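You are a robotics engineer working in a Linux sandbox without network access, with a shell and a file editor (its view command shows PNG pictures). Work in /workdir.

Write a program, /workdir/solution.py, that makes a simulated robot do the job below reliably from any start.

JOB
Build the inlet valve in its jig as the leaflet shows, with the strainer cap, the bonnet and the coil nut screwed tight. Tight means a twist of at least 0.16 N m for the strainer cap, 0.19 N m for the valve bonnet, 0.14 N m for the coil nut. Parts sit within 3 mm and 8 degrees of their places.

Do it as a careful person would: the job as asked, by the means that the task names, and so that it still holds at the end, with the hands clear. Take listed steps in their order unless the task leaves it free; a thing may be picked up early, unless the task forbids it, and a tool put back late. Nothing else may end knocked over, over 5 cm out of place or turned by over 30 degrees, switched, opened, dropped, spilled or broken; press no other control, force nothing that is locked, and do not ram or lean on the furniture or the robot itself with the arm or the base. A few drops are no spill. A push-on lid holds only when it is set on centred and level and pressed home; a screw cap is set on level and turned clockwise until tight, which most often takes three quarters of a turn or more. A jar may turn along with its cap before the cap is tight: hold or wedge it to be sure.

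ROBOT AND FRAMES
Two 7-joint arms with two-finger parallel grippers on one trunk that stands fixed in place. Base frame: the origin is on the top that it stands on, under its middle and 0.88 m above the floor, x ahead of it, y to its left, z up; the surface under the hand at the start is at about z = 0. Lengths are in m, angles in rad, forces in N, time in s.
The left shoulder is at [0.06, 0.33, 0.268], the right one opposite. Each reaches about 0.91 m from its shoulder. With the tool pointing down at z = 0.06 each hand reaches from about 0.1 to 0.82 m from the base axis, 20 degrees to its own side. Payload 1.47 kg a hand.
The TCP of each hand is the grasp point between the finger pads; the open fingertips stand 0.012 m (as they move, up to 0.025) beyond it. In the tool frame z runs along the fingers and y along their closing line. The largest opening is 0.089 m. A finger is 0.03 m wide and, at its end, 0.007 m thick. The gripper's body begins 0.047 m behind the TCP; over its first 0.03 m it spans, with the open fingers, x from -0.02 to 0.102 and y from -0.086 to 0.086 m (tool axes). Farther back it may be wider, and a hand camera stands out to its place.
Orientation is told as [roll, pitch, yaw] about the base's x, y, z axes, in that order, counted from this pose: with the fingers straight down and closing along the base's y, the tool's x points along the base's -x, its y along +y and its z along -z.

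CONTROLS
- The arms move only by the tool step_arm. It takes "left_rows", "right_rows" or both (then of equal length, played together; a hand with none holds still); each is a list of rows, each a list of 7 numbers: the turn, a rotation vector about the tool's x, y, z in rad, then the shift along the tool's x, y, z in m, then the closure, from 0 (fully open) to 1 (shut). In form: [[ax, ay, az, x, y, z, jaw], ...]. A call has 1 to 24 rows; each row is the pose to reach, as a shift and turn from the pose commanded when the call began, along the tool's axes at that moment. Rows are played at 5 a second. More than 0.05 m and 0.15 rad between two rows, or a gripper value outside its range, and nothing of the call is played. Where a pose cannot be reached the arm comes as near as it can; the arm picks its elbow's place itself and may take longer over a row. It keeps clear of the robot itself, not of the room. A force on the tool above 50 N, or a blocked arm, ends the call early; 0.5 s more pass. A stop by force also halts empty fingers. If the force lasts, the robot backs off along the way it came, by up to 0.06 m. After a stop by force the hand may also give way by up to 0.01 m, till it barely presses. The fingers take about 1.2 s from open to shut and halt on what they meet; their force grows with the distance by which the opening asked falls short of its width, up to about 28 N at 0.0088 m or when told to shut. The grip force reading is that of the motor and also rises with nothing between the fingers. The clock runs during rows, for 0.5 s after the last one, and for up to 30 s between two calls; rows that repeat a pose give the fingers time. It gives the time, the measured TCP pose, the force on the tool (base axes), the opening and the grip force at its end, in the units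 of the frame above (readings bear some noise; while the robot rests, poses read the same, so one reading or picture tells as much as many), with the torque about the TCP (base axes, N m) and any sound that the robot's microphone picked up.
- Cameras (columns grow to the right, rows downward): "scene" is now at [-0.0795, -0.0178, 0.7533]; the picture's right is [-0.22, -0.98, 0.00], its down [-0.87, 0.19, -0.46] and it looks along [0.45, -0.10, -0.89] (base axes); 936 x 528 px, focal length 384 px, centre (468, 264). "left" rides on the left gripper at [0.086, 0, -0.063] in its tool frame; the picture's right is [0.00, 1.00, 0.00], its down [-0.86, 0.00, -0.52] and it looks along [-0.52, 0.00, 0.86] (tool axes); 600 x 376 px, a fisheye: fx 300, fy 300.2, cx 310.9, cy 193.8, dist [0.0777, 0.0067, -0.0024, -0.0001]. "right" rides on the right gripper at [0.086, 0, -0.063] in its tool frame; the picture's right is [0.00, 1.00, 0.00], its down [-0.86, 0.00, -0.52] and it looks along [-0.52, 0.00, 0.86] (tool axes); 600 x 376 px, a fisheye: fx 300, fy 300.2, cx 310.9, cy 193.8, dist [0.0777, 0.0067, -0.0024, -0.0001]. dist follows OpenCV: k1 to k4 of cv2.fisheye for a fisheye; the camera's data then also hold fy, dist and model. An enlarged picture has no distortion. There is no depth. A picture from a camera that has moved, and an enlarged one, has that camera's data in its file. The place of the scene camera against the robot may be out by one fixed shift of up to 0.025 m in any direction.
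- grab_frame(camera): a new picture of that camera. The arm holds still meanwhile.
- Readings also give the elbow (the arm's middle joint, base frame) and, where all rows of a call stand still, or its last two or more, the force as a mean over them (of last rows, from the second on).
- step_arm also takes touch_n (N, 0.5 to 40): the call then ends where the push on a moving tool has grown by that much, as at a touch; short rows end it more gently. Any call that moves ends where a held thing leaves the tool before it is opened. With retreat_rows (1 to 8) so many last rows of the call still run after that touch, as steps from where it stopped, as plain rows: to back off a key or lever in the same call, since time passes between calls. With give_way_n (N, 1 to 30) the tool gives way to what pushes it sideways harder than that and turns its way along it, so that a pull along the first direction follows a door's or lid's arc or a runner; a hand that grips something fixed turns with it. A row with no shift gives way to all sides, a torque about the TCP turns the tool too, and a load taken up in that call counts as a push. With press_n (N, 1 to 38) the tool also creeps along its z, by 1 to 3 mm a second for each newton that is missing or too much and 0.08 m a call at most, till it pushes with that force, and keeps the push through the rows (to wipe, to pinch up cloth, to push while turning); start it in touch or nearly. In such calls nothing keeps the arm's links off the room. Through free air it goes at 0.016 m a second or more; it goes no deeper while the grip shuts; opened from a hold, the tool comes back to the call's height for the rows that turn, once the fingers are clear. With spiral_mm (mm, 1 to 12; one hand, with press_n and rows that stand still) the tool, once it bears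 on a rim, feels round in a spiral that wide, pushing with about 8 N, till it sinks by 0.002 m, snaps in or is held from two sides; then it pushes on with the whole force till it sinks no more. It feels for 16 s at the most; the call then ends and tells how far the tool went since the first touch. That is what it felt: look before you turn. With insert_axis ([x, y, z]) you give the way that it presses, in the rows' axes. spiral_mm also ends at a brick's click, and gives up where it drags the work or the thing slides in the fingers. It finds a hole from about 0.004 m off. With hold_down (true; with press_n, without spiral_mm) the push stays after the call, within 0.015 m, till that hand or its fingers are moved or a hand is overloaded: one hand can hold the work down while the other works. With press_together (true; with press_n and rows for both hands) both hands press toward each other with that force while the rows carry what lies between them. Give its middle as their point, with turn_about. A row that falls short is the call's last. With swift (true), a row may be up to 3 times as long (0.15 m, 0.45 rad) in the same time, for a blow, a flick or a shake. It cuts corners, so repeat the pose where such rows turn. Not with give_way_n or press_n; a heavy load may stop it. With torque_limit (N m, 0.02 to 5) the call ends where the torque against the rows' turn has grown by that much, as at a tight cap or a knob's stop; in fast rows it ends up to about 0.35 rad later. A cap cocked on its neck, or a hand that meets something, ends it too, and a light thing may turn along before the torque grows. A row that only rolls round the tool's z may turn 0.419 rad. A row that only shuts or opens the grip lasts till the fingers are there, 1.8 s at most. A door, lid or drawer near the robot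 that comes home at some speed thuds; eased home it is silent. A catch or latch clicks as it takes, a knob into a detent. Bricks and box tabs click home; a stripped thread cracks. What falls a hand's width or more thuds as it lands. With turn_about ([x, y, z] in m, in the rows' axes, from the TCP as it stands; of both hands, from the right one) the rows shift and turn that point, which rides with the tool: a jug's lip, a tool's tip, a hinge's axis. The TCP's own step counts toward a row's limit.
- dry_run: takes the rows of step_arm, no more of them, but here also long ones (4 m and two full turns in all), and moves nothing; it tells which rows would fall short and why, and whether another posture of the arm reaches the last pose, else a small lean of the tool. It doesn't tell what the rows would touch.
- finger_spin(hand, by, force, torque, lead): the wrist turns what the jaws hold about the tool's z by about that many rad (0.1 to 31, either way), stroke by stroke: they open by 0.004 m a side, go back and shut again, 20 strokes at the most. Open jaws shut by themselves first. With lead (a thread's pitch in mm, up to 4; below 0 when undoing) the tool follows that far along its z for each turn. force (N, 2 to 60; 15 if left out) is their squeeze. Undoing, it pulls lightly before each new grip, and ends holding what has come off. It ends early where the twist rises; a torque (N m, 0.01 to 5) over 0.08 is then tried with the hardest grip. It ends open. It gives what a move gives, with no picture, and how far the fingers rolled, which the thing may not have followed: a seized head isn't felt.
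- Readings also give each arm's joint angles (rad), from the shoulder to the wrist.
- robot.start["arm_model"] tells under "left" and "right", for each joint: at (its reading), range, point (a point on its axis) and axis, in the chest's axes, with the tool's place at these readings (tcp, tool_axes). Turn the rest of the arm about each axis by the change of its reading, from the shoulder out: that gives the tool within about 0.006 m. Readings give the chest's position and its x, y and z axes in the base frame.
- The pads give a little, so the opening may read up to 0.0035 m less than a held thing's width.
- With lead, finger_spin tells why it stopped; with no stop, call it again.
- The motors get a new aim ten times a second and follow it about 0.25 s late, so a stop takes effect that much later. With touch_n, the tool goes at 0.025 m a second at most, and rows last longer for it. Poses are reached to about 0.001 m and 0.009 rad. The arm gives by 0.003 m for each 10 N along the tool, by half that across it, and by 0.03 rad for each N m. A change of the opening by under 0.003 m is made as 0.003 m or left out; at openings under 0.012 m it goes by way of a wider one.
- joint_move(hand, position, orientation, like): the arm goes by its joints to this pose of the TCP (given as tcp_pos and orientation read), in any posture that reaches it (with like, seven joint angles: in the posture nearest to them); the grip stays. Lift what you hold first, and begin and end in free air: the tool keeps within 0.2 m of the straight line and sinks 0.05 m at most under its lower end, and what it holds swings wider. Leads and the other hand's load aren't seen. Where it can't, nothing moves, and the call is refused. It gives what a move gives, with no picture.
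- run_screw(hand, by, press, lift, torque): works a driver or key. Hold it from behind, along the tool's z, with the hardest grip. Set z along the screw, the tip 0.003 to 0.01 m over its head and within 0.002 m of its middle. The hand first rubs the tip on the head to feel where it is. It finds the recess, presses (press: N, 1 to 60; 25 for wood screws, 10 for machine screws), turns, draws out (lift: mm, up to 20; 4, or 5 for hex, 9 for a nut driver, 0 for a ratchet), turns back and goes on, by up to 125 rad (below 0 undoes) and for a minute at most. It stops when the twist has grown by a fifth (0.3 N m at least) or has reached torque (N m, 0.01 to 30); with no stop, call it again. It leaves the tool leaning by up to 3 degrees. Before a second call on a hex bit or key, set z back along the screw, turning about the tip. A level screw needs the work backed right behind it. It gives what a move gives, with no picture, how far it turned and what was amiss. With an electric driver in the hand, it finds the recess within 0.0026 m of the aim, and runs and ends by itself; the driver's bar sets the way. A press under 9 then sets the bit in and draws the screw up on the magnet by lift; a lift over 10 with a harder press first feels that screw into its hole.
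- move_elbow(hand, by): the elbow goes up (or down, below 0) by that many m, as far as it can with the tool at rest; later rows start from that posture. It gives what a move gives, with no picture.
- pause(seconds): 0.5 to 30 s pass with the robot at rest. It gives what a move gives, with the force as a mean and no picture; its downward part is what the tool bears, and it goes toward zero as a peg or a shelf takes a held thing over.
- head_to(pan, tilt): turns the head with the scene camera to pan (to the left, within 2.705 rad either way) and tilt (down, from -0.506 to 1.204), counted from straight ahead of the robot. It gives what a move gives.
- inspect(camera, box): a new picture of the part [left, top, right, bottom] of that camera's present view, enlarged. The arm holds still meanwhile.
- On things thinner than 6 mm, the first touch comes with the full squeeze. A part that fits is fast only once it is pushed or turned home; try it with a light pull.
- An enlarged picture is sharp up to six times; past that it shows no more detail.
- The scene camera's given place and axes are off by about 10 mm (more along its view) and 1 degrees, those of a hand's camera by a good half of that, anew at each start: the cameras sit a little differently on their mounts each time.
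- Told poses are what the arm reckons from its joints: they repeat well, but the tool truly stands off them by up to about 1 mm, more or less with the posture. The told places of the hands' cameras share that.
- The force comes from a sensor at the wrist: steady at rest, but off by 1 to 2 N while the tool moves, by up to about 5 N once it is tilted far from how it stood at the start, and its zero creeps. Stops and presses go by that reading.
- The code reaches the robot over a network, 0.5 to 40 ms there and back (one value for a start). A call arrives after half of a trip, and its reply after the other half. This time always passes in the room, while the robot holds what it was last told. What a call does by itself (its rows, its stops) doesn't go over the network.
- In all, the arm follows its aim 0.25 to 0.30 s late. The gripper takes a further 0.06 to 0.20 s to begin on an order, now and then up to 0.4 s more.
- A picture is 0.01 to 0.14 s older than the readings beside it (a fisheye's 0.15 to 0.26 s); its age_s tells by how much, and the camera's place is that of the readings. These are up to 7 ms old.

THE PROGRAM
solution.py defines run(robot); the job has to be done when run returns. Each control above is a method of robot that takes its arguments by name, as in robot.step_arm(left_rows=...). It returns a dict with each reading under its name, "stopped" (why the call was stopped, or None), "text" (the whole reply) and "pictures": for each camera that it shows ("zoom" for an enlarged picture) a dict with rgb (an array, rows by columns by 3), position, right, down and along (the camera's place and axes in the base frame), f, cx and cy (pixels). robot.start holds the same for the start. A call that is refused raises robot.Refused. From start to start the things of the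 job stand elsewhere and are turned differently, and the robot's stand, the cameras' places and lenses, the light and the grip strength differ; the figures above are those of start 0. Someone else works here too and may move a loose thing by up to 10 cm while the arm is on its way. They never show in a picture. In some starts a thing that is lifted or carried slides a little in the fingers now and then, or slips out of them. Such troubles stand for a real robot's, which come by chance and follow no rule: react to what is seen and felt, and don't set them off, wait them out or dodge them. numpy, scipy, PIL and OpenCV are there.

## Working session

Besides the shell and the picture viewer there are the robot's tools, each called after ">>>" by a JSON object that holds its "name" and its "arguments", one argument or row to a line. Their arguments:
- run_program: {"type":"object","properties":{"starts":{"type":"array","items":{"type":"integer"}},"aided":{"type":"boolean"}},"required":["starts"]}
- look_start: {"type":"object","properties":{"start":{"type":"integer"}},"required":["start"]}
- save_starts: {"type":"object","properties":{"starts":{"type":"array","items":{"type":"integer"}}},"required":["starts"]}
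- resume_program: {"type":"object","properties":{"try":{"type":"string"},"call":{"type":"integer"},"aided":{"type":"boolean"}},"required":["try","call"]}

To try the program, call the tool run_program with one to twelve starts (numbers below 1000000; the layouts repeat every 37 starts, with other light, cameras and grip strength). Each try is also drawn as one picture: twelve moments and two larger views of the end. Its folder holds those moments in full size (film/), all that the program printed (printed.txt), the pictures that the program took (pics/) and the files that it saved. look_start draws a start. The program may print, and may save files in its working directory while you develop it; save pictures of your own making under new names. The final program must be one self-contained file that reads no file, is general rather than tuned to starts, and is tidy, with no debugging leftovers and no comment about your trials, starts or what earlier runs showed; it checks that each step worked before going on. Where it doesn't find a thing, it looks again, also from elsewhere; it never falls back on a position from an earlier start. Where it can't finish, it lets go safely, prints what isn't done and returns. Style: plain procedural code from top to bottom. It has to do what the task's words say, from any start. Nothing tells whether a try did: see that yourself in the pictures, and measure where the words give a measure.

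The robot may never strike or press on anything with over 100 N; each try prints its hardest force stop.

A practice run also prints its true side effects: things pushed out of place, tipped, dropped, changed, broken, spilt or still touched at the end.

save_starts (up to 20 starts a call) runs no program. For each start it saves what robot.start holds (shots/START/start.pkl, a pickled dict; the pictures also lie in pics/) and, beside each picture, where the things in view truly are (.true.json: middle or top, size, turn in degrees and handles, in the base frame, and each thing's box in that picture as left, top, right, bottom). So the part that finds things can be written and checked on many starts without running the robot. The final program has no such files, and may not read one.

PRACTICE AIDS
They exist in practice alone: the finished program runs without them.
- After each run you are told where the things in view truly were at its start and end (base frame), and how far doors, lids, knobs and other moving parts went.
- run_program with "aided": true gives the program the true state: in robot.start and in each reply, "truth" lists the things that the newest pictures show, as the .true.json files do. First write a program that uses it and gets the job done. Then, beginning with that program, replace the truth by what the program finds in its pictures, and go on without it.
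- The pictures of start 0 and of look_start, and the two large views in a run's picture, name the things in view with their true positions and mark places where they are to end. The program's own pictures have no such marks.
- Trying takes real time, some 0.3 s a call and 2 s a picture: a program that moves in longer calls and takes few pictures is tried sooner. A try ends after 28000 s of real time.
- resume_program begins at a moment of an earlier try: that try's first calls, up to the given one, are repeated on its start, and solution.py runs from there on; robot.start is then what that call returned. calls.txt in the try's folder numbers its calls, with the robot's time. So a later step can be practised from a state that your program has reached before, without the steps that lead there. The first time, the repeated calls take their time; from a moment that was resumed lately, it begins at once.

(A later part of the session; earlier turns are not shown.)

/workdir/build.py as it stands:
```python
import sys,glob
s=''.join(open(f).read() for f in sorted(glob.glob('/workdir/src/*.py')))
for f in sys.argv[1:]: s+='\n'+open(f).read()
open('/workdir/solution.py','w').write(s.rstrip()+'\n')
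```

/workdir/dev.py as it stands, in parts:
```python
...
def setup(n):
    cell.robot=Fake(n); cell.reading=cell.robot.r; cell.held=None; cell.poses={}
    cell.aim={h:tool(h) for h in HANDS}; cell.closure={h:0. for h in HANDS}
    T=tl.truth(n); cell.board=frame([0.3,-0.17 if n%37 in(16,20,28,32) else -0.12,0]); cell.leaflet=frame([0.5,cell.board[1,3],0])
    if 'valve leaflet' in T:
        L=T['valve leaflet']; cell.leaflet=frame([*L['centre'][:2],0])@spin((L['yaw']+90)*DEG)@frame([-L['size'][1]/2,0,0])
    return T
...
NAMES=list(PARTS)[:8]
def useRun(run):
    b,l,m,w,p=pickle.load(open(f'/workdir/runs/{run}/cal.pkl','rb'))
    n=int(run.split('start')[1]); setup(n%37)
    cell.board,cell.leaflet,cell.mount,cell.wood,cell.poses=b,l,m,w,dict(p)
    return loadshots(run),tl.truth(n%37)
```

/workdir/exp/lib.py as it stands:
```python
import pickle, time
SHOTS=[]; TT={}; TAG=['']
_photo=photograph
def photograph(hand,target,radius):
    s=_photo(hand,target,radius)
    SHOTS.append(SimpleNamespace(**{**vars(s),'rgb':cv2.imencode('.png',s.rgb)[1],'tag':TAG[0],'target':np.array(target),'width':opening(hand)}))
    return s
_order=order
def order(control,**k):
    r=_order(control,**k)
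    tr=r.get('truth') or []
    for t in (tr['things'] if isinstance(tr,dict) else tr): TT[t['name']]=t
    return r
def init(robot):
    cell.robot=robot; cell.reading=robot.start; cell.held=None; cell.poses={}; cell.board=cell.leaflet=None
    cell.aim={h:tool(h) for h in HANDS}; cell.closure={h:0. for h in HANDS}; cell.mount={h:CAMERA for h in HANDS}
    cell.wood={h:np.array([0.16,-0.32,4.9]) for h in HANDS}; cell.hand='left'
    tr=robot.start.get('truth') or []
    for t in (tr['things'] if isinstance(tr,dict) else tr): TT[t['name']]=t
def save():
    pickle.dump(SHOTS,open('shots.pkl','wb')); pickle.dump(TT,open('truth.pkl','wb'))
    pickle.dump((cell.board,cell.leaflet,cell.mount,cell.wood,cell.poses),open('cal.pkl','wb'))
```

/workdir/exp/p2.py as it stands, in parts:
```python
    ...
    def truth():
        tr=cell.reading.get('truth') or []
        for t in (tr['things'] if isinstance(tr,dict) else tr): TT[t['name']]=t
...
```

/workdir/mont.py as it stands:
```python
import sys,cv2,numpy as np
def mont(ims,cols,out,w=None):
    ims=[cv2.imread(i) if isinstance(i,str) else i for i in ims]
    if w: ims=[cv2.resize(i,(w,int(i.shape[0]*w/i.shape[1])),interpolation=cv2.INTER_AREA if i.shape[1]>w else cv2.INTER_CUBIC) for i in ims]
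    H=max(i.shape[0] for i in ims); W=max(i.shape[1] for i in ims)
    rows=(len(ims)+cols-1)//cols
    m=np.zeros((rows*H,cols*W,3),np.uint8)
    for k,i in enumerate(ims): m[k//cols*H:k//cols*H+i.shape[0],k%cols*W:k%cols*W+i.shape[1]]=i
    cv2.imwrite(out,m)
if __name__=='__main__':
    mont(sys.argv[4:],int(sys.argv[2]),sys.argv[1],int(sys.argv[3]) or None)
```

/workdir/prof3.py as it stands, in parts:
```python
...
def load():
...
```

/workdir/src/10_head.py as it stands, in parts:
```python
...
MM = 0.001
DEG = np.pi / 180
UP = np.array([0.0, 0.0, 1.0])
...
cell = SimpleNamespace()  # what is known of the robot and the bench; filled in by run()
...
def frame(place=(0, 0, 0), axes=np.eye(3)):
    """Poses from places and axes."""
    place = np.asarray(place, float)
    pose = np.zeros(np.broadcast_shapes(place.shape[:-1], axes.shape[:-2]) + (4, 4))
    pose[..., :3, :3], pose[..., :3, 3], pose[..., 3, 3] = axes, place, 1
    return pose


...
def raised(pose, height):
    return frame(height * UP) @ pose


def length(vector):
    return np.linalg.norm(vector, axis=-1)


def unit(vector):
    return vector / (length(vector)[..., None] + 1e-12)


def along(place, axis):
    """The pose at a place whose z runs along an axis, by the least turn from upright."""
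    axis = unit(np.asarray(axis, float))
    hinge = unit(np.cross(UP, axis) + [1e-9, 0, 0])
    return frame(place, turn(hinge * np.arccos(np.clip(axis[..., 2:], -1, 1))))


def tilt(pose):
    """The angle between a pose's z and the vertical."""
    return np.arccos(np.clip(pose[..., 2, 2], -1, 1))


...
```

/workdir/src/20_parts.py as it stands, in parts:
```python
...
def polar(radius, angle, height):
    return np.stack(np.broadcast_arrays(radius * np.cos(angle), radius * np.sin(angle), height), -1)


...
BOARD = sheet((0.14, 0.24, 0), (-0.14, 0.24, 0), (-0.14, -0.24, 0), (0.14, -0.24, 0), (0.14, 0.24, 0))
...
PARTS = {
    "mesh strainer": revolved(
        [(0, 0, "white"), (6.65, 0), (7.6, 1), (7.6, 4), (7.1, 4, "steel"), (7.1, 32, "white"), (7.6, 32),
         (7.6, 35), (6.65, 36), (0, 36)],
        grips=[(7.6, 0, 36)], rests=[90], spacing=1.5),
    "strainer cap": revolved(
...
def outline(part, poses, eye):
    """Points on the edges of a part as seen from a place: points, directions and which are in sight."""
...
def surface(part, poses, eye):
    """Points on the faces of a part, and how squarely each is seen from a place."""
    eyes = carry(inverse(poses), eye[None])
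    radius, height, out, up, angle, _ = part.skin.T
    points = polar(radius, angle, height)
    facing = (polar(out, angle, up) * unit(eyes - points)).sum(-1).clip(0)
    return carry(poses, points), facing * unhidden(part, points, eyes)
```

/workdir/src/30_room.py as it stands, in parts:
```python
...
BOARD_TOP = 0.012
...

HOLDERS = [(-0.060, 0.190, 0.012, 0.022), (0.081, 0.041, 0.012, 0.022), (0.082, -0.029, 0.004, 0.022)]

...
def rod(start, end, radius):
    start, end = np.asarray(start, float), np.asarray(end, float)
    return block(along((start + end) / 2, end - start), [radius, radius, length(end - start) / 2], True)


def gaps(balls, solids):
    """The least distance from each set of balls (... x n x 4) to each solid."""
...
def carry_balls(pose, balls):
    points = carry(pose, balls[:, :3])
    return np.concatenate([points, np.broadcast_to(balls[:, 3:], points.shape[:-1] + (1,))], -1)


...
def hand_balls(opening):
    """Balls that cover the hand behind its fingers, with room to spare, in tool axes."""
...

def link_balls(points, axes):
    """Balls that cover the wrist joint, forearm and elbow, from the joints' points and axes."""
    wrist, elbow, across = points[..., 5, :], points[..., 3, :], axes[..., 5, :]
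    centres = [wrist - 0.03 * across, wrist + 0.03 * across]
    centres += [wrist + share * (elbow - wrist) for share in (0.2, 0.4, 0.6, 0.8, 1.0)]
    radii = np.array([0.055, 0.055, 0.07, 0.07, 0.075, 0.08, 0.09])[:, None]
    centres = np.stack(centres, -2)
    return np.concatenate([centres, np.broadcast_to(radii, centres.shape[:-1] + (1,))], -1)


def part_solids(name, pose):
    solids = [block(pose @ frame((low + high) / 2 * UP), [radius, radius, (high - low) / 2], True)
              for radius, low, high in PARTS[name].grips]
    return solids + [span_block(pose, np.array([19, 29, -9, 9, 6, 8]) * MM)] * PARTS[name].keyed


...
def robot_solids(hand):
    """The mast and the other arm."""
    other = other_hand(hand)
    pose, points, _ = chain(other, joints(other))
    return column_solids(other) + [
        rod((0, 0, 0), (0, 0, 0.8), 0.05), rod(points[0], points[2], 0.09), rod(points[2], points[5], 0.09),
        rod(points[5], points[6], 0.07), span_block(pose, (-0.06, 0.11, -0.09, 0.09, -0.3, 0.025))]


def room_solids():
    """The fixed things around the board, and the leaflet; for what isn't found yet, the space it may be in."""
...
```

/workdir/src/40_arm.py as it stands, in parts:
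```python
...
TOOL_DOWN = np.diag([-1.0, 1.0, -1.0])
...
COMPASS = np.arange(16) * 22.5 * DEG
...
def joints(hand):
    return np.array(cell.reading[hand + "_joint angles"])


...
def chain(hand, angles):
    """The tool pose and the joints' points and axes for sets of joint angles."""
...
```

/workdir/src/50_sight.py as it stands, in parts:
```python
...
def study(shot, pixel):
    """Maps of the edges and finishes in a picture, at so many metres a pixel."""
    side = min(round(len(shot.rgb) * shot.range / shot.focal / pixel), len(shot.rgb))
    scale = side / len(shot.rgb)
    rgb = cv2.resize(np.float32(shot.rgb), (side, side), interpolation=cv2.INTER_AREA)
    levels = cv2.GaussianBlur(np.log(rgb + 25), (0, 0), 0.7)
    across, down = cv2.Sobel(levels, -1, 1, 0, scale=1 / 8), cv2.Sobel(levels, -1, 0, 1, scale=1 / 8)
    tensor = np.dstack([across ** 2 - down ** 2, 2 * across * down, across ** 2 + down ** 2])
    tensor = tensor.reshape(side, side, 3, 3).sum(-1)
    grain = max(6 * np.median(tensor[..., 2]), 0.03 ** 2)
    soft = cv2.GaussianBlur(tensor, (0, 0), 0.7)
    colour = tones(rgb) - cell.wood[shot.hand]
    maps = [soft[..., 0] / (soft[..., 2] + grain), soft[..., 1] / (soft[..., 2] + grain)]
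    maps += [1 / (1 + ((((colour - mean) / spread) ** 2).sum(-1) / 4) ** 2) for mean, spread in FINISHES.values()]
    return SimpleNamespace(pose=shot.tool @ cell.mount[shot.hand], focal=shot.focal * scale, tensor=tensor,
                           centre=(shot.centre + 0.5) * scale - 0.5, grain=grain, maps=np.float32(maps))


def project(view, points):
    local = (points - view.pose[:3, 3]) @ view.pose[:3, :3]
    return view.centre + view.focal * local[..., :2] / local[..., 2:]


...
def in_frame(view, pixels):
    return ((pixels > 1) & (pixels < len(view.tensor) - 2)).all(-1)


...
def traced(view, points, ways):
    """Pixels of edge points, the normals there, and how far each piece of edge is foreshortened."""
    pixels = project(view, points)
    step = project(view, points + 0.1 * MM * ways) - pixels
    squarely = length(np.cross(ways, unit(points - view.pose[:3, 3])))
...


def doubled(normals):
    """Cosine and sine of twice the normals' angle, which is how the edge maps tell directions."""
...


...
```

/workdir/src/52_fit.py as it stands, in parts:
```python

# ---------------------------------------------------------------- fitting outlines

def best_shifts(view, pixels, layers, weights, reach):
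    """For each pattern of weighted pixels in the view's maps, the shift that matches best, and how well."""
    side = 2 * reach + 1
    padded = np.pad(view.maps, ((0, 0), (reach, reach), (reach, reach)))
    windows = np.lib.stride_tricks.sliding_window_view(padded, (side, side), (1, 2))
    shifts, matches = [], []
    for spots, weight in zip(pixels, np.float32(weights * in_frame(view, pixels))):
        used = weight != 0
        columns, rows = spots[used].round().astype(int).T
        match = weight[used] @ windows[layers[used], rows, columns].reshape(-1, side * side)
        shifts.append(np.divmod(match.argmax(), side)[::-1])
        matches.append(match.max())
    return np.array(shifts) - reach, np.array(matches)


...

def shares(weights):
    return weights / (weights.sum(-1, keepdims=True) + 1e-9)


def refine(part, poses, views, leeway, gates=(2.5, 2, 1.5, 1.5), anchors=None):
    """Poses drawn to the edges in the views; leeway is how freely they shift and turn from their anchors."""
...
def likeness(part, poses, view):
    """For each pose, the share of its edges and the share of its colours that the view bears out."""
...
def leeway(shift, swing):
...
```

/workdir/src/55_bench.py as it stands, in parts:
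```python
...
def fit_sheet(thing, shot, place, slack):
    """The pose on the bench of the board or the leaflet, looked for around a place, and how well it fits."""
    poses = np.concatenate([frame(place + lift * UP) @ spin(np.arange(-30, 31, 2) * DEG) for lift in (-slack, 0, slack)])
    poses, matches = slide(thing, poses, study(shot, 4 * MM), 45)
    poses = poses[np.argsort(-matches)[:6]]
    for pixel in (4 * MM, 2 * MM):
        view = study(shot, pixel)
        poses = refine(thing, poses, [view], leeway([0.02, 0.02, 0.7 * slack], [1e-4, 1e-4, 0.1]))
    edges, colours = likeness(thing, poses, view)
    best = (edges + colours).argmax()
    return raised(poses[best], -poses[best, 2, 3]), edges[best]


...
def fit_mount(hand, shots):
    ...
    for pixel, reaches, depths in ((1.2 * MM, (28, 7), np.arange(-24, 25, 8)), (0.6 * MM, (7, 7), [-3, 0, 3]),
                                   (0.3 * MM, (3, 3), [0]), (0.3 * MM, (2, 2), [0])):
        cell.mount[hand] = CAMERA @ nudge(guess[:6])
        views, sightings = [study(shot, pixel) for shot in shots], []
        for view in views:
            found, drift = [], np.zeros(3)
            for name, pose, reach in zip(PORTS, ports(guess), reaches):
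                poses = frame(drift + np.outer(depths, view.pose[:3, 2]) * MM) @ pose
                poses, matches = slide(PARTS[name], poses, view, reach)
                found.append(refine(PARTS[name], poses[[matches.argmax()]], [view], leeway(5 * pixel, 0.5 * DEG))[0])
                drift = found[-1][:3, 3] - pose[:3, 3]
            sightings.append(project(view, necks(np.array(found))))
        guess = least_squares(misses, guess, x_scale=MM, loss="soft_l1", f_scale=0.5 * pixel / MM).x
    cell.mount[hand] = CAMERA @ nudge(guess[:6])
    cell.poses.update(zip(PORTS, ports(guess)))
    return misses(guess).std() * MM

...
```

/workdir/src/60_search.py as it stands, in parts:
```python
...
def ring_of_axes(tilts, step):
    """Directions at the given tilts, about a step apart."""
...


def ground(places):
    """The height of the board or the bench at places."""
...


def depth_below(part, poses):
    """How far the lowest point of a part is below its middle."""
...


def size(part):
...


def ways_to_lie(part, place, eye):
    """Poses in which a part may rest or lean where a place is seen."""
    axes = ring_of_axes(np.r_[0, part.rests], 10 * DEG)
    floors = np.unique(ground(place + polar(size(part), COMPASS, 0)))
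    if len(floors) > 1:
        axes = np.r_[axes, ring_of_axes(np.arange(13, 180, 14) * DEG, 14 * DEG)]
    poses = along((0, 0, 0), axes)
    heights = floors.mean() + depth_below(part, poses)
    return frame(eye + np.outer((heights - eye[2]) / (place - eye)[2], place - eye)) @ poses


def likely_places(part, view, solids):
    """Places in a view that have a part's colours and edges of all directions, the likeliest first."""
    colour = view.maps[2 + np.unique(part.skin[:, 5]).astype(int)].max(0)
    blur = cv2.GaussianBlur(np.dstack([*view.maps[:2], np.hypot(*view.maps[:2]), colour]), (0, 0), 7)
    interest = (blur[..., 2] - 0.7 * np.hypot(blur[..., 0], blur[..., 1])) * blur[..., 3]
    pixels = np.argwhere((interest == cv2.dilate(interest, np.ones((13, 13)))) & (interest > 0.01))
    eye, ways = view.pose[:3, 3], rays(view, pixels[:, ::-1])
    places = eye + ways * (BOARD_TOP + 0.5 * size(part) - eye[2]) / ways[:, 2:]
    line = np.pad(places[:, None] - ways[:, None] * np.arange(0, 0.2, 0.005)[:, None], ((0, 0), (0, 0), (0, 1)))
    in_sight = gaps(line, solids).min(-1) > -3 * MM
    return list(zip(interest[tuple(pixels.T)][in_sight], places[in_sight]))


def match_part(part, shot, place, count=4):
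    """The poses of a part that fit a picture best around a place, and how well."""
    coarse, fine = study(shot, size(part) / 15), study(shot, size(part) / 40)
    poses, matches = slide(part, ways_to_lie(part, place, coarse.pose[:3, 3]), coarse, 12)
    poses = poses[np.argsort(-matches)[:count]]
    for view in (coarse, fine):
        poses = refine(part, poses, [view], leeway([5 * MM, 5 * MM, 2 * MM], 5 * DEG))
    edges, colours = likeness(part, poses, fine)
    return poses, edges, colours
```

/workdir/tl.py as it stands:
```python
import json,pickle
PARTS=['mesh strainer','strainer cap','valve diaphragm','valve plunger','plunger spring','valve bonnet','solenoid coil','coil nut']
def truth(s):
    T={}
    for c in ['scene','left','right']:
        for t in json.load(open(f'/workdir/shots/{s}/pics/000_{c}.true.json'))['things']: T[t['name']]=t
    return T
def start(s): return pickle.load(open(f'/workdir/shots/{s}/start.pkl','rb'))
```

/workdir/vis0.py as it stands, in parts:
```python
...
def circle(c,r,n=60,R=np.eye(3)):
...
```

>>> {"name": "resume_program", "arguments": {
  "try": "014_start98",
  "call": 127
}}

```text
start 98: the program ran to its end; ended at 165 s after 3 calls; force stops 0; side effects: none; picture: runs/015_start98/film.png
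truly, at the start (base frame, m): mesh strainer middle [0.424, -0.081, 0.03], turned -42.0 degrees; valve diaphragm middle [0.433, 0.089, 0.022], turned 98.0 degrees; valve plunger middle [0.187, -0.328, 0.033], turned -14.0 degrees; plunger spring middle [0.333, -0.095, 0.02], turned 144.0 degrees; solenoid coil middle [0.19, -0.145, 0.03], turned 144.0 degrees; strainer cap middle [0.18, 0.134, 0.018], turned -132.0 degrees; valve bonnet middle [0.334, -0.33, 0.029], turned 101.0 degrees; coil nut middle [0.411, -0.343, 0.019], turned 115.0 degrees; power switch middle [0.314, -0.445, 0.246], turned to 0.0 degrees (shut 0.0, open 70.0); humidity dial middle [0.315, -0.485, 0.348], turned to 0.0 degrees (shut 0.0, open 270.0); blower switch middle [0.314, -0.525, 0.246], turned to 0.0 degrees (shut 0.0, open 70.0); water valve lever middle [0.206, -0.475, 0.065], turned to 0.0 degrees (shut 0.0, open 90.0); valve leaflet middle [0.628, -0.077, 0.133], turned -101.0 degrees; valve kit board middle [0.3, -0.12, 0.015], turned -90.0 degrees; inlet valve body middle [0.265, -0.119, 0.03], turned -90.0 degrees; humidifier door middle [0.268, -0.789, 0.297], turned to 0.1 degrees (shut 0.0, open 112.0)
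truly, at the end (base frame, m): mesh strainer middle [0.424, -0.081, 0.03], turned -42.0 degrees; valve diaphragm middle [0.433, 0.089, 0.022], turned 98.0 degrees; valve plunger middle [0.187, -0.328, 0.033], turned -14.0 degrees; plunger spring middle [0.333, -0.095, 0.02], turned 144.0 degrees; solenoid coil middle [0.19, -0.145, 0.03], turned 144.0 degrees; valve bonnet middle [0.334, -0.33, 0.029], turned 101.0 degrees; coil nut middle [0.411, -0.343, 0.019], turned 115.0 degrees; power switch middle [0.314, -0.445, 0.246], turned to 0.0 degrees (shut 0.0, open 70.0); water valve lever middle [0.206, -0.475, 0.065], turned to 0.0 degrees (shut 0.0, open 90.0); valve kit board middle [0.3, -0.12, 0.015], turned -90.0 degrees; inlet valve body middle [0.265, -0.119, 0.03], turned -90.0 degrees; water panel carton middle [0.323, 0.338, 0.082], turned -90.0 degrees; valve leaflet middle [0.628, -0.077, 0.133], turned -101.0 degrees; carton flap middle [0.323, 0.512, 0.081], turned to -0.0 degrees (shut 0.0, open 170.0); new pad frame middle [0.392, 0.421, 0.029], turned -92.0 degrees
truly, parts that move: power switch turns from 0 (shut) to 70 (open) degrees: 0 at the start, 0 to 0 on the way, 0 at the end; humidity dial turns from 0 (shut) to 270 (open) degrees: 0 at the start, 0 to 0 on the way, 0 at the end; blower switch turns from 0 (shut) to 70 (open) degrees: 0 at the start, 0 to 0 on the way, 0 at the end; water valve lever turns from 0 (shut) to 90 (open) degrees: 0 at the start, 0 to 0 on the way, 0 at the end; humidifier door turns from 0 (shut) to 112 (open) degrees: 0.1 at the start, 0.1 to 0.1 on the way, 0.1 at the end; carton flap turns from 0 (shut) to 170 (open) degrees: -0 at the start, -0 to -0 on the way, -0 at the end
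t: 163.7
left_tcp_pos: [0.3309, 0.3596, 0.3996]
left_orientation: [0.0, 0.298, 3.141]
left_contact_force: [0.4, 0.2, 0.1]
left_wrist_torque: [-0.02, 0.08, -0.01]
left_grip_width: 0.0888
left_gripper_force: 0.0
left_joint angles: [-0.138, -0.915, -0.003, 2.344, 0.038, 1.417, -0.14]
left_elbow: [-0.1379, 0.3029, 0.4878]
right_tcp_pos: [0.4311, -0.3361, 0.1099]
right_orientation: [0.0, 0.262, 0.414]
right_contact_force: [-0.2, 1.7, 0.5]
right_wrist_torque: [-0.16, 0.0, 0.05]
right_grip_width: 0.0888
right_gripper_force: 0.1
right_joint angles: [0.026, 0.035, 0.009, 2.337, -0.112, 1.016, 2.833]
right_elbow: [0.1231, -0.3282, 0.5591]
the right forearm leant on something, up to 57 N
chest position: [-0.0, 0.0, 0.268]
chest axes: [[1.0, -0.0001, 0.0001], [0.0001, 1.0, -0.0002], [-0.0001, 0.0002, 1.0]]
head pan, tilt: [-0.077, 1.101]
stops so far: 1
stopped (right hand): the arm was blocked; the
dict_keys(['stopped', 'text', 't', 'left_tcp_pos', 'left_orientation', 'left_contact_force', 'left_wrist_torque', 'left_grip_width', 'left_gripper_force', 'left_joint angles', 'left_elbow', 'right_tcp_pos', 'right_orientation', 'right_contact_force', 'right_wrist_torque', 'right_grip_width', 'right_gripper_force', 'right_joint angles', 'right_elbow', 'the right forearm leant on something, up to 57 N', 'chest position', 'chest axes', 'head pan, tilt', 'stops so far', 'stopped (right hand)', 'pictures', 'arm_model'])
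```

```bash
cd /workdir; ls runs/015_start98/pics; cat > t4.py <<'E'
from dev import *
setup(24)
q=np.array([0.026, 0.035, 0.009, 2.337, -0.112, 1.016, 2.833])
pose,P,A=chain('right',q); print(P,A)
b=link_balls(P,A); print(np.c_[b,gaps(b[:,None],np.array(room_solids()))[:,6]])
ims=[]
for f in sorted(glob.glob('runs/015_start98/pics/*scene.png')+glob.glob('runs/015_start98/pics/*left.png')):
    J=json.load(open(f[:-4]+'.json')); im=cv2.imread(f)
    R=np.array([J['right'],J['down'],J['along']]); e=np.array(J['position'])
    if 'left' in f: continue
    for x in np.r_[b,carry_balls(pose,hand_balls(0.088))[-4:]]:
        l=R@(x[:3]-e); u=np.array([J['cx'],J['cy']])+J['f']*l[:2]/l[2]
        cv2.circle(im,tuple(u.astype(int)),int(J['f']*x[3]/l[2]),(255,0,255),1)
    for x in P:
        l=R@(x[:3]-e); u=np.array([J['cx'],J['cy']])+J['f']*l[:2]/l[2]; cv2.circle(im,tuple(u.astype(int)),3,(0,0,255),-1)
    ims.append(im)
mont(ims,1,'pics/a.png')
E
python3 t4.py
```

```text
154_scene.json
154_scene.png
155_left.json
155_left.png
[[ 0.06   -0.33    0.2679]
 [ 0.06   -0.33    0.2679]
 [ 0.0703 -0.3297  0.5607]
 [ 0.1227 -0.3279  0.5589]
 [ 0.4165 -0.3175  0.3668]
 [ 0.4165 -0.3175  0.3668]
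 [ 0.4668 -0.3205  0.2544]] [[ 0.      0.      1.    ]
 [-0.026   0.9997  0.    ]
 [ 0.035   0.0009  0.9994]
 [-0.0351  0.9994  0.0003]
 [ 0.6953  0.0246 -0.7183]
 [-0.1151  0.9903 -0.0774]
 [-0.2367 -0.1031 -0.9661]]
[[ 0.4199 -0.3472  0.3691  0.055   0.0141]
 [ 0.413  -0.2878  0.3645  0.055   0.0662]
 [ 0.3577 -0.3196  0.4052  0.07    0.0154]
 [ 0.299  -0.3217  0.4436  0.07    0.0162]
 [ 0.2402 -0.3238  0.4821  0.075   0.0396]
 [ 0.1815 -0.3258  0.5205  0.08    0.0804]
 [ 0.1227 -0.3279  0.5589  0.09    0.1247]]
```

View /workdir/pics/a.png

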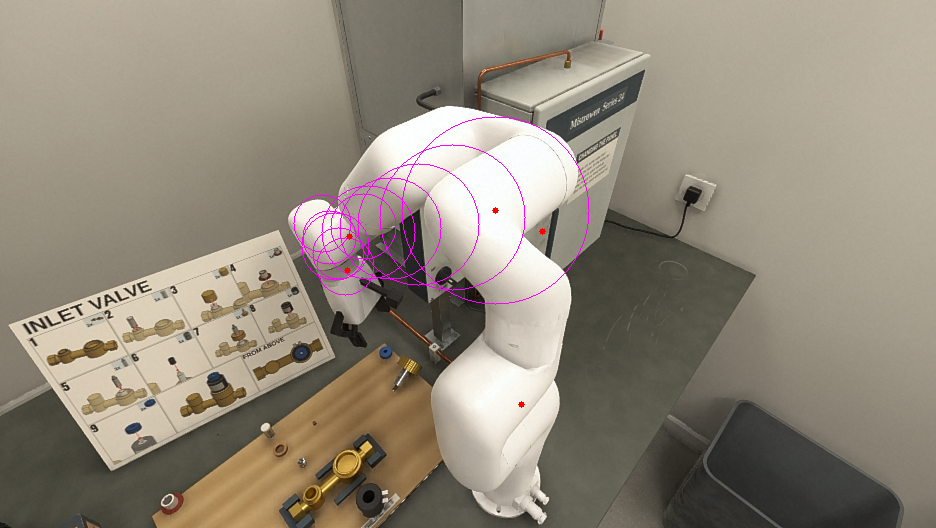

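View /workdir/runs/015_start98/pics/155_left.png

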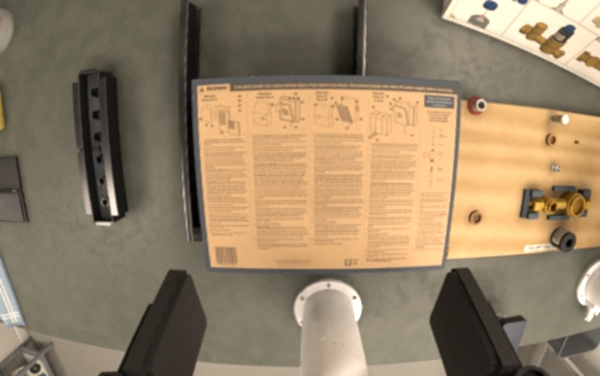

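```bash
cd /workdir; cat > exp/p4.py <<'E'
def run(robot):
    init(robot)
    for q,pan,tilt_ in [([1.17,0.1,0,1.9,0,1.3,0],1.17,0.6),([-0.1,0.1,0,1.9,0,1.3,0],0.75,0.6)]:
        q=np.array(q,float); q[0]*=np.sign(robot.start['arm_model']['left']['axis'][0][2]); aim=chain('left',q)[0]; print(aim[:3,3])
        order("joint_move", hand='left', position=aim[:3, 3].tolist(), like=q.tolist(),orientation=Rotation.from_matrix(aim[:3, :3] @ TOOL_DOWN).as_euler("xyz").tolist())
        robot.head_to(pan=pan,tilt=tilt_); robot.grab_frame(camera='scene'); print(joints('left').tolist())
E
python3 build.py exp/lib.py exp/p4.py
```

```text
(no output)
```

>>> {"name": "resume_program", "arguments": {
  "try": "014_start98",
  "call": 127
}}

```text
start 98: the program ran to its end; ended at 172 s after 6 calls; force stops 0; side effects: none; picture: runs/016_start98/film.png
truly, at the start (base frame, m): mesh strainer middle [0.424, -0.081, 0.03], turned -42.0 degrees; valve diaphragm middle [0.433, 0.089, 0.022], turned 98.0 degrees; valve plunger middle [0.187, -0.328, 0.033], turned -14.0 degrees; plunger spring middle [0.333, -0.095, 0.02], turned 144.0 degrees; solenoid coil middle [0.19, -0.145, 0.03], turned 144.0 degrees; strainer cap middle [0.18, 0.134, 0.018], turned -132.0 degrees; valve bonnet middle [0.334, -0.33, 0.029], turned 101.0 degrees; coil nut middle [0.411, -0.343, 0.019], turned 115.0 degrees; power switch middle [0.314, -0.445, 0.246], turned to 0.0 degrees (shut 0.0, open 70.0); humidity dial middle [0.315, -0.485, 0.348], turned to 0.0 degrees (shut 0.0, open 270.0); blower switch middle [0.314, -0.525, 0.246], turned to 0.0 degrees (shut 0.0, open 70.0); water valve lever middle [0.206, -0.475, 0.065], turned to 0.0 degrees (shut 0.0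, open 90.0); valve leaflet middle [0.628, -0.077, 0.133], turned -101.0 degrees; valve kit board middle [0.3, -0.12, 0.015], turned -90.0 degrees; inlet valve body middle [0.265, -0.119, 0.03], turned -90.0 degrees; humidifier door middle [0.268, -0.789, 0.297], turned to 0.1 degrees (shut 0.0, open 112.0)
truly, at the end (base frame, m): mesh strainer middle [0.424, -0.081, 0.03], turned -42.0 degrees; valve diaphragm middle [0.433, 0.089, 0.022], turned 98.0 degrees; valve plunger middle [0.187, -0.328, 0.033], turned -14.0 degrees; plunger spring middle [0.333, -0.095, 0.02], turned 144.0 degrees; solenoid coil middle [0.19, -0.145, 0.03], turned 144.0 degrees; valve bonnet middle [0.334, -0.33, 0.029], turned 101.0 degrees; coil nut middle [0.411, -0.343, 0.019], turned 115.0 degrees; water panel carton middle [0.323, 0.338, 0.082], turned -90.0 degrees; water valve lever middle [0.206, -0.475, 0.065], turned to 0.0 degrees (shut 0.0, open 90.0); valve kit board middle [0.3, -0.12, 0.015], turned -90.0 degrees; inlet valve body middle [0.265, -0.119, 0.03], turned -90.0 degrees; new pad frame middle [0.392, 0.421, 0.029], turned -92.0 degrees; valve leaflet middle [0.628, -0.077, 0.133], turned -101.0 degrees; carton flap middle [0.323, 0.512, 0.081], turned to -0.0 degrees (shut 0.0, open 170.0)
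truly, parts that move: power switch turns from 0 (shut) to 70 (open) degrees: 0 at the start, 0 to 0 on the way, 0 at the end; humidity dial turns from 0 (shut) to 270 (open) degrees: 0 at the start, 0 to 0 on the way, 0 at the end; blower switch turns from 0 (shut) to 70 (open) degrees: 0 at the start, 0 to 0 on the way, 0 at the end; water valve lever turns from 0 (shut) to 90 (open) degrees: 0 at the start, 0 to 0 on the way, 0 at the end; humidifier door turns from 0 (shut) to 112 (open) degrees: 0.1 at the start, 0.1 to 0.1 on the way, 0.1 at the end; carton flap turns from 0 (shut) to 170 (open) degrees: -0 at the start, -0 to -0 on the way, -0 at the end
[0.23991389 0.7547933  0.22656326]
[-1.038, 0.103, -0.138, 1.899, 0.019, 1.302, -0.012]
[0.51902549 0.28402222 0.22656326]
[0.03, 0.096, 0.072, 1.904, -0.005, 1.293, 0.007]
```

```bash
cd /workdir; python3 - <<'E'
s=open('src/30_room.py').read()
a=s.index('def link_balls'); b=s.index('def part_solids')
s=s[:a]+'''def link_balls(points, axes):
    """Balls that cover the wrist joint, forearm and elbow, from the joints' points and axes."""
    basis = np.stack([points[..., 3, :] - points[..., 5, :], axes[..., 4, :], axes[..., 3, :], axes[..., 5, :]], -2)
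    centres = points[..., 5:6, :] + FOREARM[:, :4] @ basis
    return np.concatenate([centres, np.broadcast_to(FOREARM[:, 4:], centres.shape[:-1] + (1,))], -1)


'''+s[b:]
s=s.replace('''HOLDERS = [''','''# Balls on the forearm, from the wrist: share of the way to the elbow, shifts along the axes of the
# forearm, the elbow and the wrist, and radius.
FOREARM = np.array([
    (0, 0, 0, 0.025, 0.052), (0, 0, 0, -0.015, 0.052), (0, 0, 0, -0.055, 0.054), (0, -0.05, 0, -0.05, 0.054),
    (0, -0.10, 0, -0.035, 0.056), (0, -0.14, 0, -0.005, 0.056), (0, -0.19, 0, 0, 0.056),
    (0, -0.24, -0.025, 0, 0.06), (0.5, -0.12, -0.06, 0, 0.065), (1, 0, -0.07, 0, 0.07), (1, 0, 0.01, 0, 0.07)])

HOLDERS = [''')
open('src/30_room.py','w').write(s)
E
cat > t4.py <<'E'
from dev import *
setup(24)
ims=[]
for f,h,q in zip(sorted(glob.glob('runs/016_start98/pics/*scene.png'))+['runs/015_start98/pics/154_scene.png'],['left','left','right'],[[-1.038, 0.103, -0.138, 1.899, 0.019, 1.302, -0.012],[0.03, 0.096, 0.072, 1.904, -0.005, 1.293, 0.007],[0.026, 0.035, 0.009, 2.337, -0.112, 1.016, 2.833]]):
    pose,P,A=chain(h,np.array(q)); b=link_balls(P,A)
    J=json.load(open(f[:-4]+'.json')); im=cv2.imread(f)
    R=np.array([J['right'],J['down'],J['along']]); e=np.array(J['position'])
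    for x in np.r_[b,carry_balls(pose,hand_balls(0.088))[-4:]]:
        d=unit(x[:3]-e); a=unit(np.cross(d,UP)); c=np.cross(d,a); t=np.linspace(0,6.29,40)[:,None]
        l=(x[:3]+x[3]*(np.cos(t)*a+np.sin(t)*c)-e)@R.T; u=np.array([J['cx'],J['cy']])+J['f']*l[:,:2]/l[:,2:]
        cv2.polylines(im,[u.astype(np.int32)],True,(255,0,255),1)
    ims.append(im[:,150:800])
print(gaps(b[:,None],np.array(room_solids()))[:,6])
mont(ims,3,'pics/a.png')
E
python3 t4.py
```

```text
[ 0.0646  0.0292 -0.0015 -0.0169 -0.0056  0.0231  0.0345  0.0309  0.0705  0.1281  0.1488]
```

View /workdir/pics/a.png

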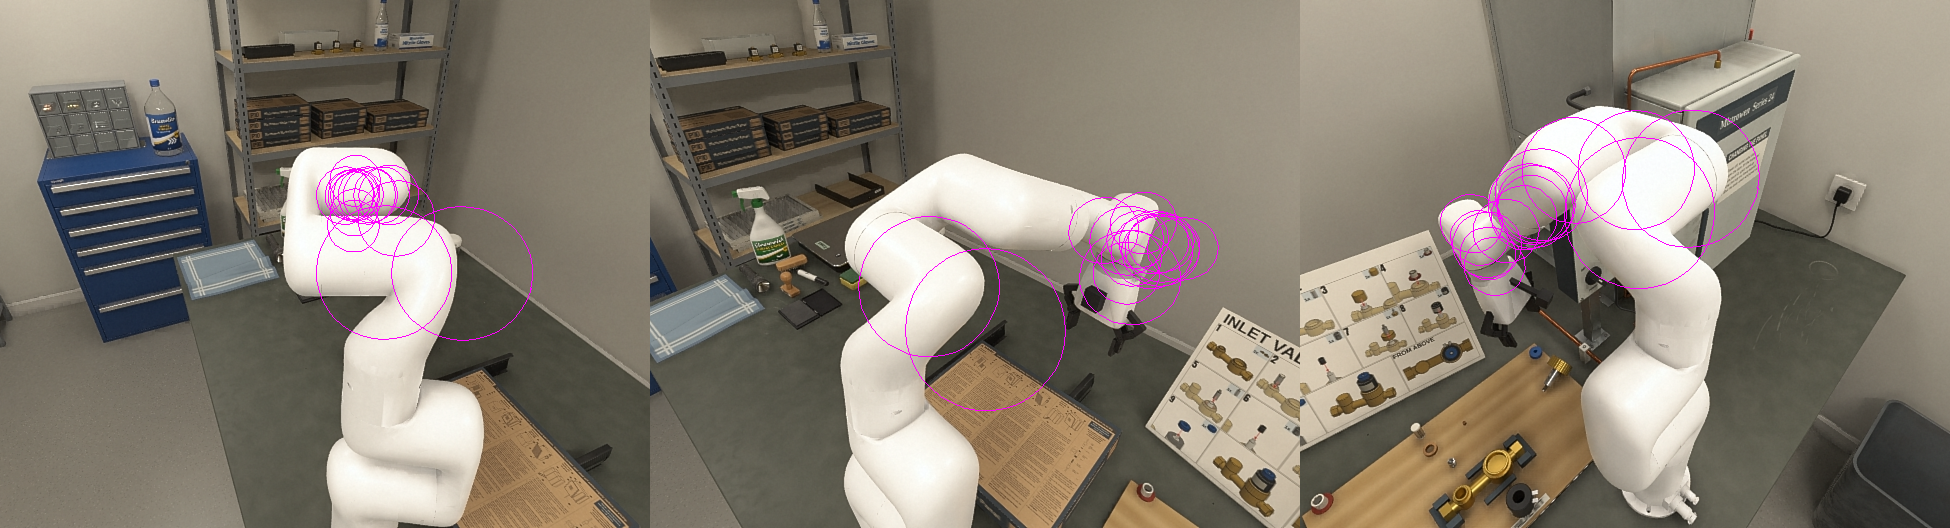

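```bash
cd /workdir; python3 - <<'E'
s=open('src/30_room.py').read()
s=s.replace('''    basis = np.stack([points''','''    axes = axes * axes[..., :1, 2:]  # one arm is the mirror image of the other
    basis = np.stack([points''')
a=s.index('FOREARM = np.array'); b=s.index('HOLDERS = [')
s=s[:a]+'''FOREARM = np.array([
    (0, 0, 0, 0.03, 0.05), (0, 0, 0, -0.01, 0.05), (0, 0, 0, -0.05, 0.05), (0, -0.05, 0, -0.048, 0.05),
    (0, -0.10, 0, -0.032, 0.052), (0, -0.14, 0, -0.005, 0.054), (0, -0.19, 0, 0, 0.054), (0, -0.25, 0, 0, 0.058),
    (0, -0.26, -0.055, 0, 0.058), (1, 0, -0.05, 0, 0.07), (1, 0, 0.02, 0, 0.07)])

'''+s[b:]
s=s.replace("rod(points[2], points[5], 0.09),\n        rod(points[5], points[6], 0.07)","rod(points[2], points[5], 0.12),\n        rod(points[5], points[6], 0.09)")
open('src/30_room.py','w').write(s)
E
python3 t4.py
```

```text
[ 0.0712  0.0354  0.0053 -0.0109  0.0013  0.0251  0.0365  0.0561  0.0325  0.1305  0.1533]
```

View /workdir/pics/a.png

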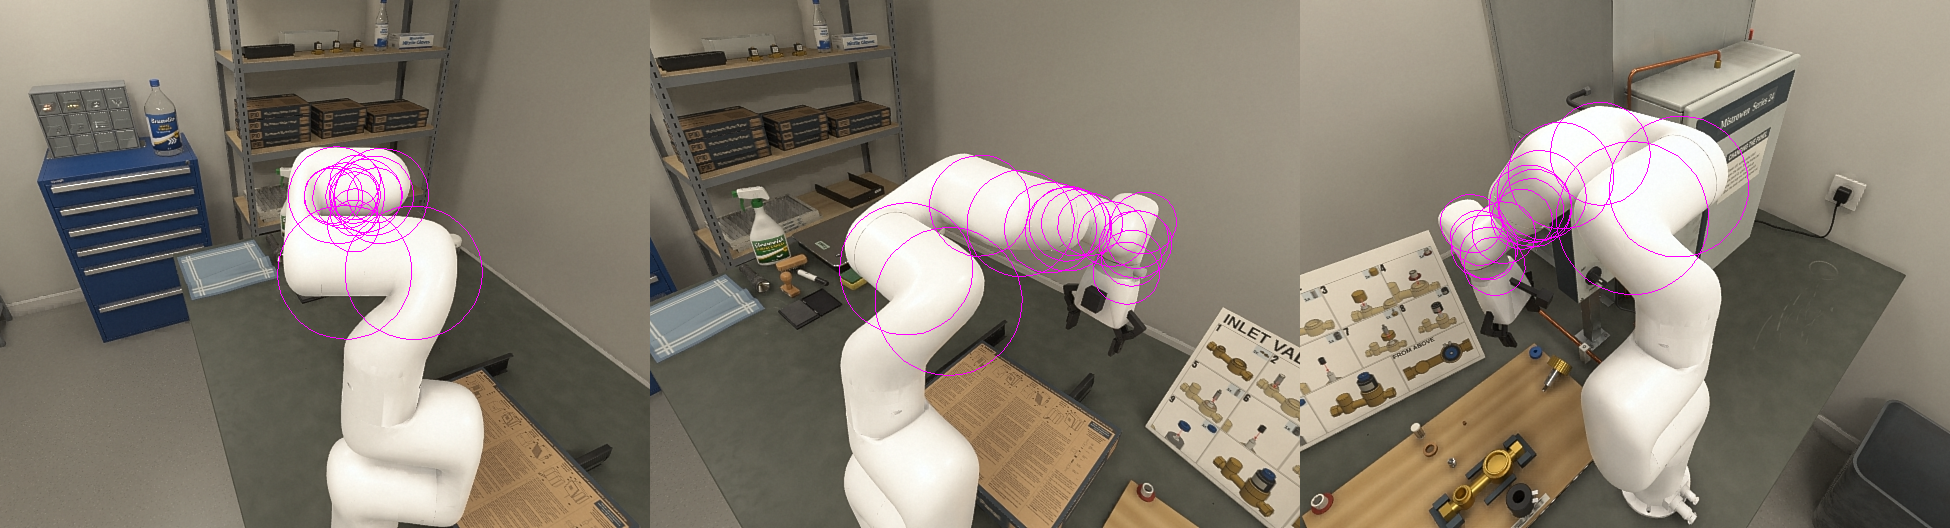

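```bash
cd /workdir; python3 - <<'E'
s=open('src/52_fit.py').read()
a=s.index('def best_shifts'); b=s.index('def shares')
s=s[:a]+'''def match_maps(part, poses, view, reach):
    """How well each pose matches a view when its picture is shifted by so many pixels at most."""
    points, ways, seen = outline(part, poses, view.pose[:3, 3])
    pixels, normals, squarely = traced(view, points, ways)
    edges = doubled(normals) * shares(seen * squarely)[..., None]
    skin, facing = surface(part, poses, view.pose[:3, 3])
    layers = np.r_[np.repeat([0, 1], points.shape[1]), 2 + part.skin[:, 5].astype(int)]
    pixels = np.concatenate([pixels, pixels, project(view, skin)], 1)
    weights = np.float32(np.c_[edges[..., 0], edges[..., 1], COLOUR_WEIGHT * shares(facing)] * in_frame(view, pixels))
    padded = np.pad(view.maps, ((0, 0), (reach, reach), (reach, reach)))
    windows = np.lib.stride_tricks.sliding_window_view(padded, (2 * reach + 1, 2 * reach + 1), (1, 2))
    return np.array([np.tensordot(weight[used], windows[layers[used], spots[used, 1], spots[used, 0]], 1)
                     for spots, weight, used in zip(pixels.round().astype(int), weights, weights != 0)])


def slide(part, poses, views, reach, lifts=(0,)):
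    """Each pose slid over the bench, by so many pixels at most, and lifted, to where it matches the views best."""
    steps = np.arange(-reach, reach + 1) * views[0].pixel
    shifts = np.stack(np.meshgrid(steps, steps, lifts), -1).reshape(-1, 3)
    shifts = shifts[length(shifts[:, :2]) <= steps[-1]]
    middle, matches = poses[:, :3, 3].mean(0), 0
    for view in views:
        moves = (project(view, middle + shifts) - project(view, middle)).round().astype(int)
        most = np.abs(moves).max()
        matches = matches + match_maps(part, poses, view, most)[:, moves[:, 1] + most, moves[:, 0] + most]
    return frame(shifts[matches.argmax(1)]) @ poses, matches.max(1) / len(views)


'''+s[b:]
s=s.replace('''# ---------------------------------------------------------------- fitting outlines
''','''# ---------------------------------------------------------------- fitting outlines

COLOUR_WEIGHT = 0.4  # against edges
FIXED = 1e-6  # the leeway of what is known

''')
open('src/52_fit.py','w').write(s)
s=open('src/50_sight.py').read()
s=s.replace("centre=(shot.centre + 0.5) * scale - 0.5, grain=grain, maps=np.float32(maps))","centre=(shot.centre + 0.5) * scale - 0.5, grain=grain, maps=np.float32(maps),\n                           pixel=shot.range / shot.focal / scale)")
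open('src/50_sight.py','w').write(s)
s=open('src/55_bench.py').read()
s=s.replace("slide(thing, poses, study(shot, 4 * MM), 45)","slide(thing, poses, [study(shot, 4 * MM)], 48)").replace("slide(PARTS[name], poses, view, reach)","slide(PARTS[name], poses, [view], reach)").replace("[1e-4, 1e-4, 0.1]","[FIXED, FIXED, 0.1]").replace("(28, 7)","(32, 8)")
open('src/55_bench.py','w').write(s)
s=open('src/60_search.py').read()
a=s.index('def ways_to_lie'); b=s.index('def likely_places')
s=s[:a]+s[b:s.index('def match_part')]+'''def fit_loose(part, shots, place, reach):
    """Poses in which a part may rest or lean near a place, fitted to pictures, and their scores; the best first."""
    coarse, fine = ([study(shot, size(part) / count) for shot in shots] for count in (15, 45))
    floors = np.unique(ground(place + polar(size(part) + reach / 2, COMPASS, 0)))
    resting = leeway([5 * MM, 5 * MM, FIXED], [FIXED, FIXED, 5 * DEG])
    kinds = [(ring_of_axes(np.r_[0, part.rests], 10 * DEG), floors, resting, 0)]
    if len(floors) > 1:
        kinds.append((ring_of_axes(np.arange(15, 170, 15) * DEG, 15 * DEG), [0], leeway(2 * MM, 5 * DEG), 0.04))
    found, scores = [], []
    for axes, lifts, freedom, doubt in kinds:
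        poses = along(place * [1, 1, 0], axes)
        poses = frame(np.outer(depth_below(part, poses), UP)) @ poses
        poses, matches = slide(part, poses, coarse, int(reach / coarse[0].pixel), lifts)
        poses = poses[np.argsort(-matches)[:8]]
        for views in (coarse, fine):
            poses = refine(part, poses, views, freedom)
        found += list(poses)
        scores += list(np.mean([likeness(part, poses, view) for view in fine], 0).T @ [1, COLOUR_WEIGHT] - doubt)
    ranks = np.argsort(scores)[::-1]
    return np.array(found)[ranks], np.array(scores)[ranks]
'''
open('src/60_search.py','w').write(s)
E
cat >> dev.py <<'E'
def useRun2(run):
    S,T=useRun(run); T=pickle.load(open(f'/workdir/runs/{run}/truth.pkl','rb'))
    tiles=[s for s in S if s.tag=='tile']; b=raised(cell.board,BOARD_TOP)
    for px in (2*MM,1*MM): b=refine(BOARD,b[None],[study(s,px) for s in tiles],leeway([0.02,0.02,FIXED],[FIXED,FIXED,0.1]))[0]
    cell.board=raised(b,-b[2,3]); return S,T
def crop(s,part,pose,n=220,c=None):
    v=study(s,1e-5); c=pose[:3,3] if c is None else c; u=project(v,c); h=int(1.25*size(part)/v.pixel)+4
    im=cv2.resize(cv2.getRectSubPix(s.rgb[...,::-1].copy(),(2*h,2*h),tuple(map(float,u))),(n,n),interpolation=cv2.INTER_AREA if 2*h>n else cv2.INTER_CUBIC)
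    Q,W,seen=outline(part,pose,v.pose[:3,3])
    for q in ((project(v,Q)[seen]-u)/h+1)*n/2-0.5: cv2.circle(im,tuple(np.round(q*8).astype(int)),6,(255,0,255),-1,cv2.LINE_AA,3)
    return im
R14=[f'014_start{r}' for r in (77,81,82,84,88,90,91,97,98,99,105,109)]
E
cat > t5.py <<'E'
from dev import *
from multiprocessing import Pool
cv2.setNumThreads(1)
def job(run):
    S,T=useRun2(run); out=[]; rng=np.random.default_rng(1)
    for name in NAMES:
        sh=[s for s in S if s.tag==name]
        if len(sh)<2 or (len(sys.argv)>1 and not any(a in name for a in sys.argv[1:])): continue
        part=PARTS[name]; c=sh[0].target; t=time.time()
        P,sc=fit_loose(part,sh[:2],c+np.r_[rng.normal(0,3e-3,2),0],0.5*size(part)+0.008)
        dot=P[:,:3,2]@P[0,:3,2]
        if name in('mesh strainer','plunger spring'): dot=abs(dot)
        other=[x for x,d,p in zip(sc,dot,P) if d<0.94 or length(p[:3,3]-P[0,:3,3])>0.004]
        out.append((run,name,P[0],sc[0],sc[0]-(other[0] if other else 0),length(P[0,:3,3]-c),tilt(P[0])/DEG,T[name]['tilt'],time.time()-t,[crop(s,part,P[0],c=c) for s in sh[:2]]))
    return out
if __name__=='__main__':
    res=sum(Pool(2).map(job,R14),[]); pickle.dump(res,open('fits.pkl','wb')); bad=[]
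    for name in NAMES:
        L=[r for r in res if r[1]==name]
        if not L: continue
        print(name,'t',round(np.mean([r[8] for r in L]),1),' '.join(f"{r[3]*100:.0f}/{r[4]*100:.0f}" for r in L))
        for r in L:
            dt=abs(r[6]-r[7]); dt=min(dt,abs(180-r[6]-r[7])) if name in('mesh strainer','plunger spring') else dt
            if r[5]>(0.006 if 'sol' in name else 0.0025) or dt>4: print('   BAD',r[0][9:],f'd={r[5]*1e3:.1f} tilt {r[6]:.0f} vs {r[7]}'); bad+=r[9]
    if bad: mont(bad[:48],8,'pics/a.png')
E
OMP_NUM_THREADS=1 python3 t5.py
```

```text
mesh strainer t 0.2 106/58 107/61 101/39 94/46 98/49 95/49 100/54 106/24 100/36 97/49 103/39 104/57
strainer cap t 0.3 122/45 96/19 116/37 105/32 105/43 110/33 109/17 115/15 112/22 114/37 101/28 111/41
valve diaphragm t 0.3 95/55 106/32 103/63 100/24 101/52 92/51 102/57 104/55 101/29 99/30 100/52 94/22
valve plunger t 0.2 88/36 86/35 92/40 93/40 91/31 88/37 93/43 90/17 74/10 82/30 101/40
   BAD 99 d=3.1 tilt 90 vs 90
plunger spring t 0.2 95/29 94/29 90/32 90/21 87/26 94/36 89/21 60/2 89/26 92/35 72/6 81/17
   BAD 97 d=3.7 tilt 49 vs 90
   BAD 105 d=3.4 tilt 125 vs 90
valve bonnet t 0.8 98/36 103/25 95/27 96/45 95/45 102/48 97/36 102/38 93/19 100/51 90/9 91/30
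solenoid coil t 0.3 106/4 103/2 108/3 104/9 104/6 90/21 99/1 101/0 96/0 49/3 102/0
   BAD 77 d=4.2 tilt 180 vs 0
   BAD 81 d=4.1 tilt 180 vs 0
   BAD 82 d=4.4 tilt 158 vs 22
   BAD 84 d=4.2 tilt 155 vs 25
   BAD 88 d=4.8 tilt 180 vs 0
   BAD 99 d=3.0 tilt 180 vs 0
   BAD 105 d=8.1 tilt 176 vs 0
coil nut t 0.3 108/45 103/30 110/34 108/38 112/51 112/56 112/34 113/51 106/40 94/30 99/24
```

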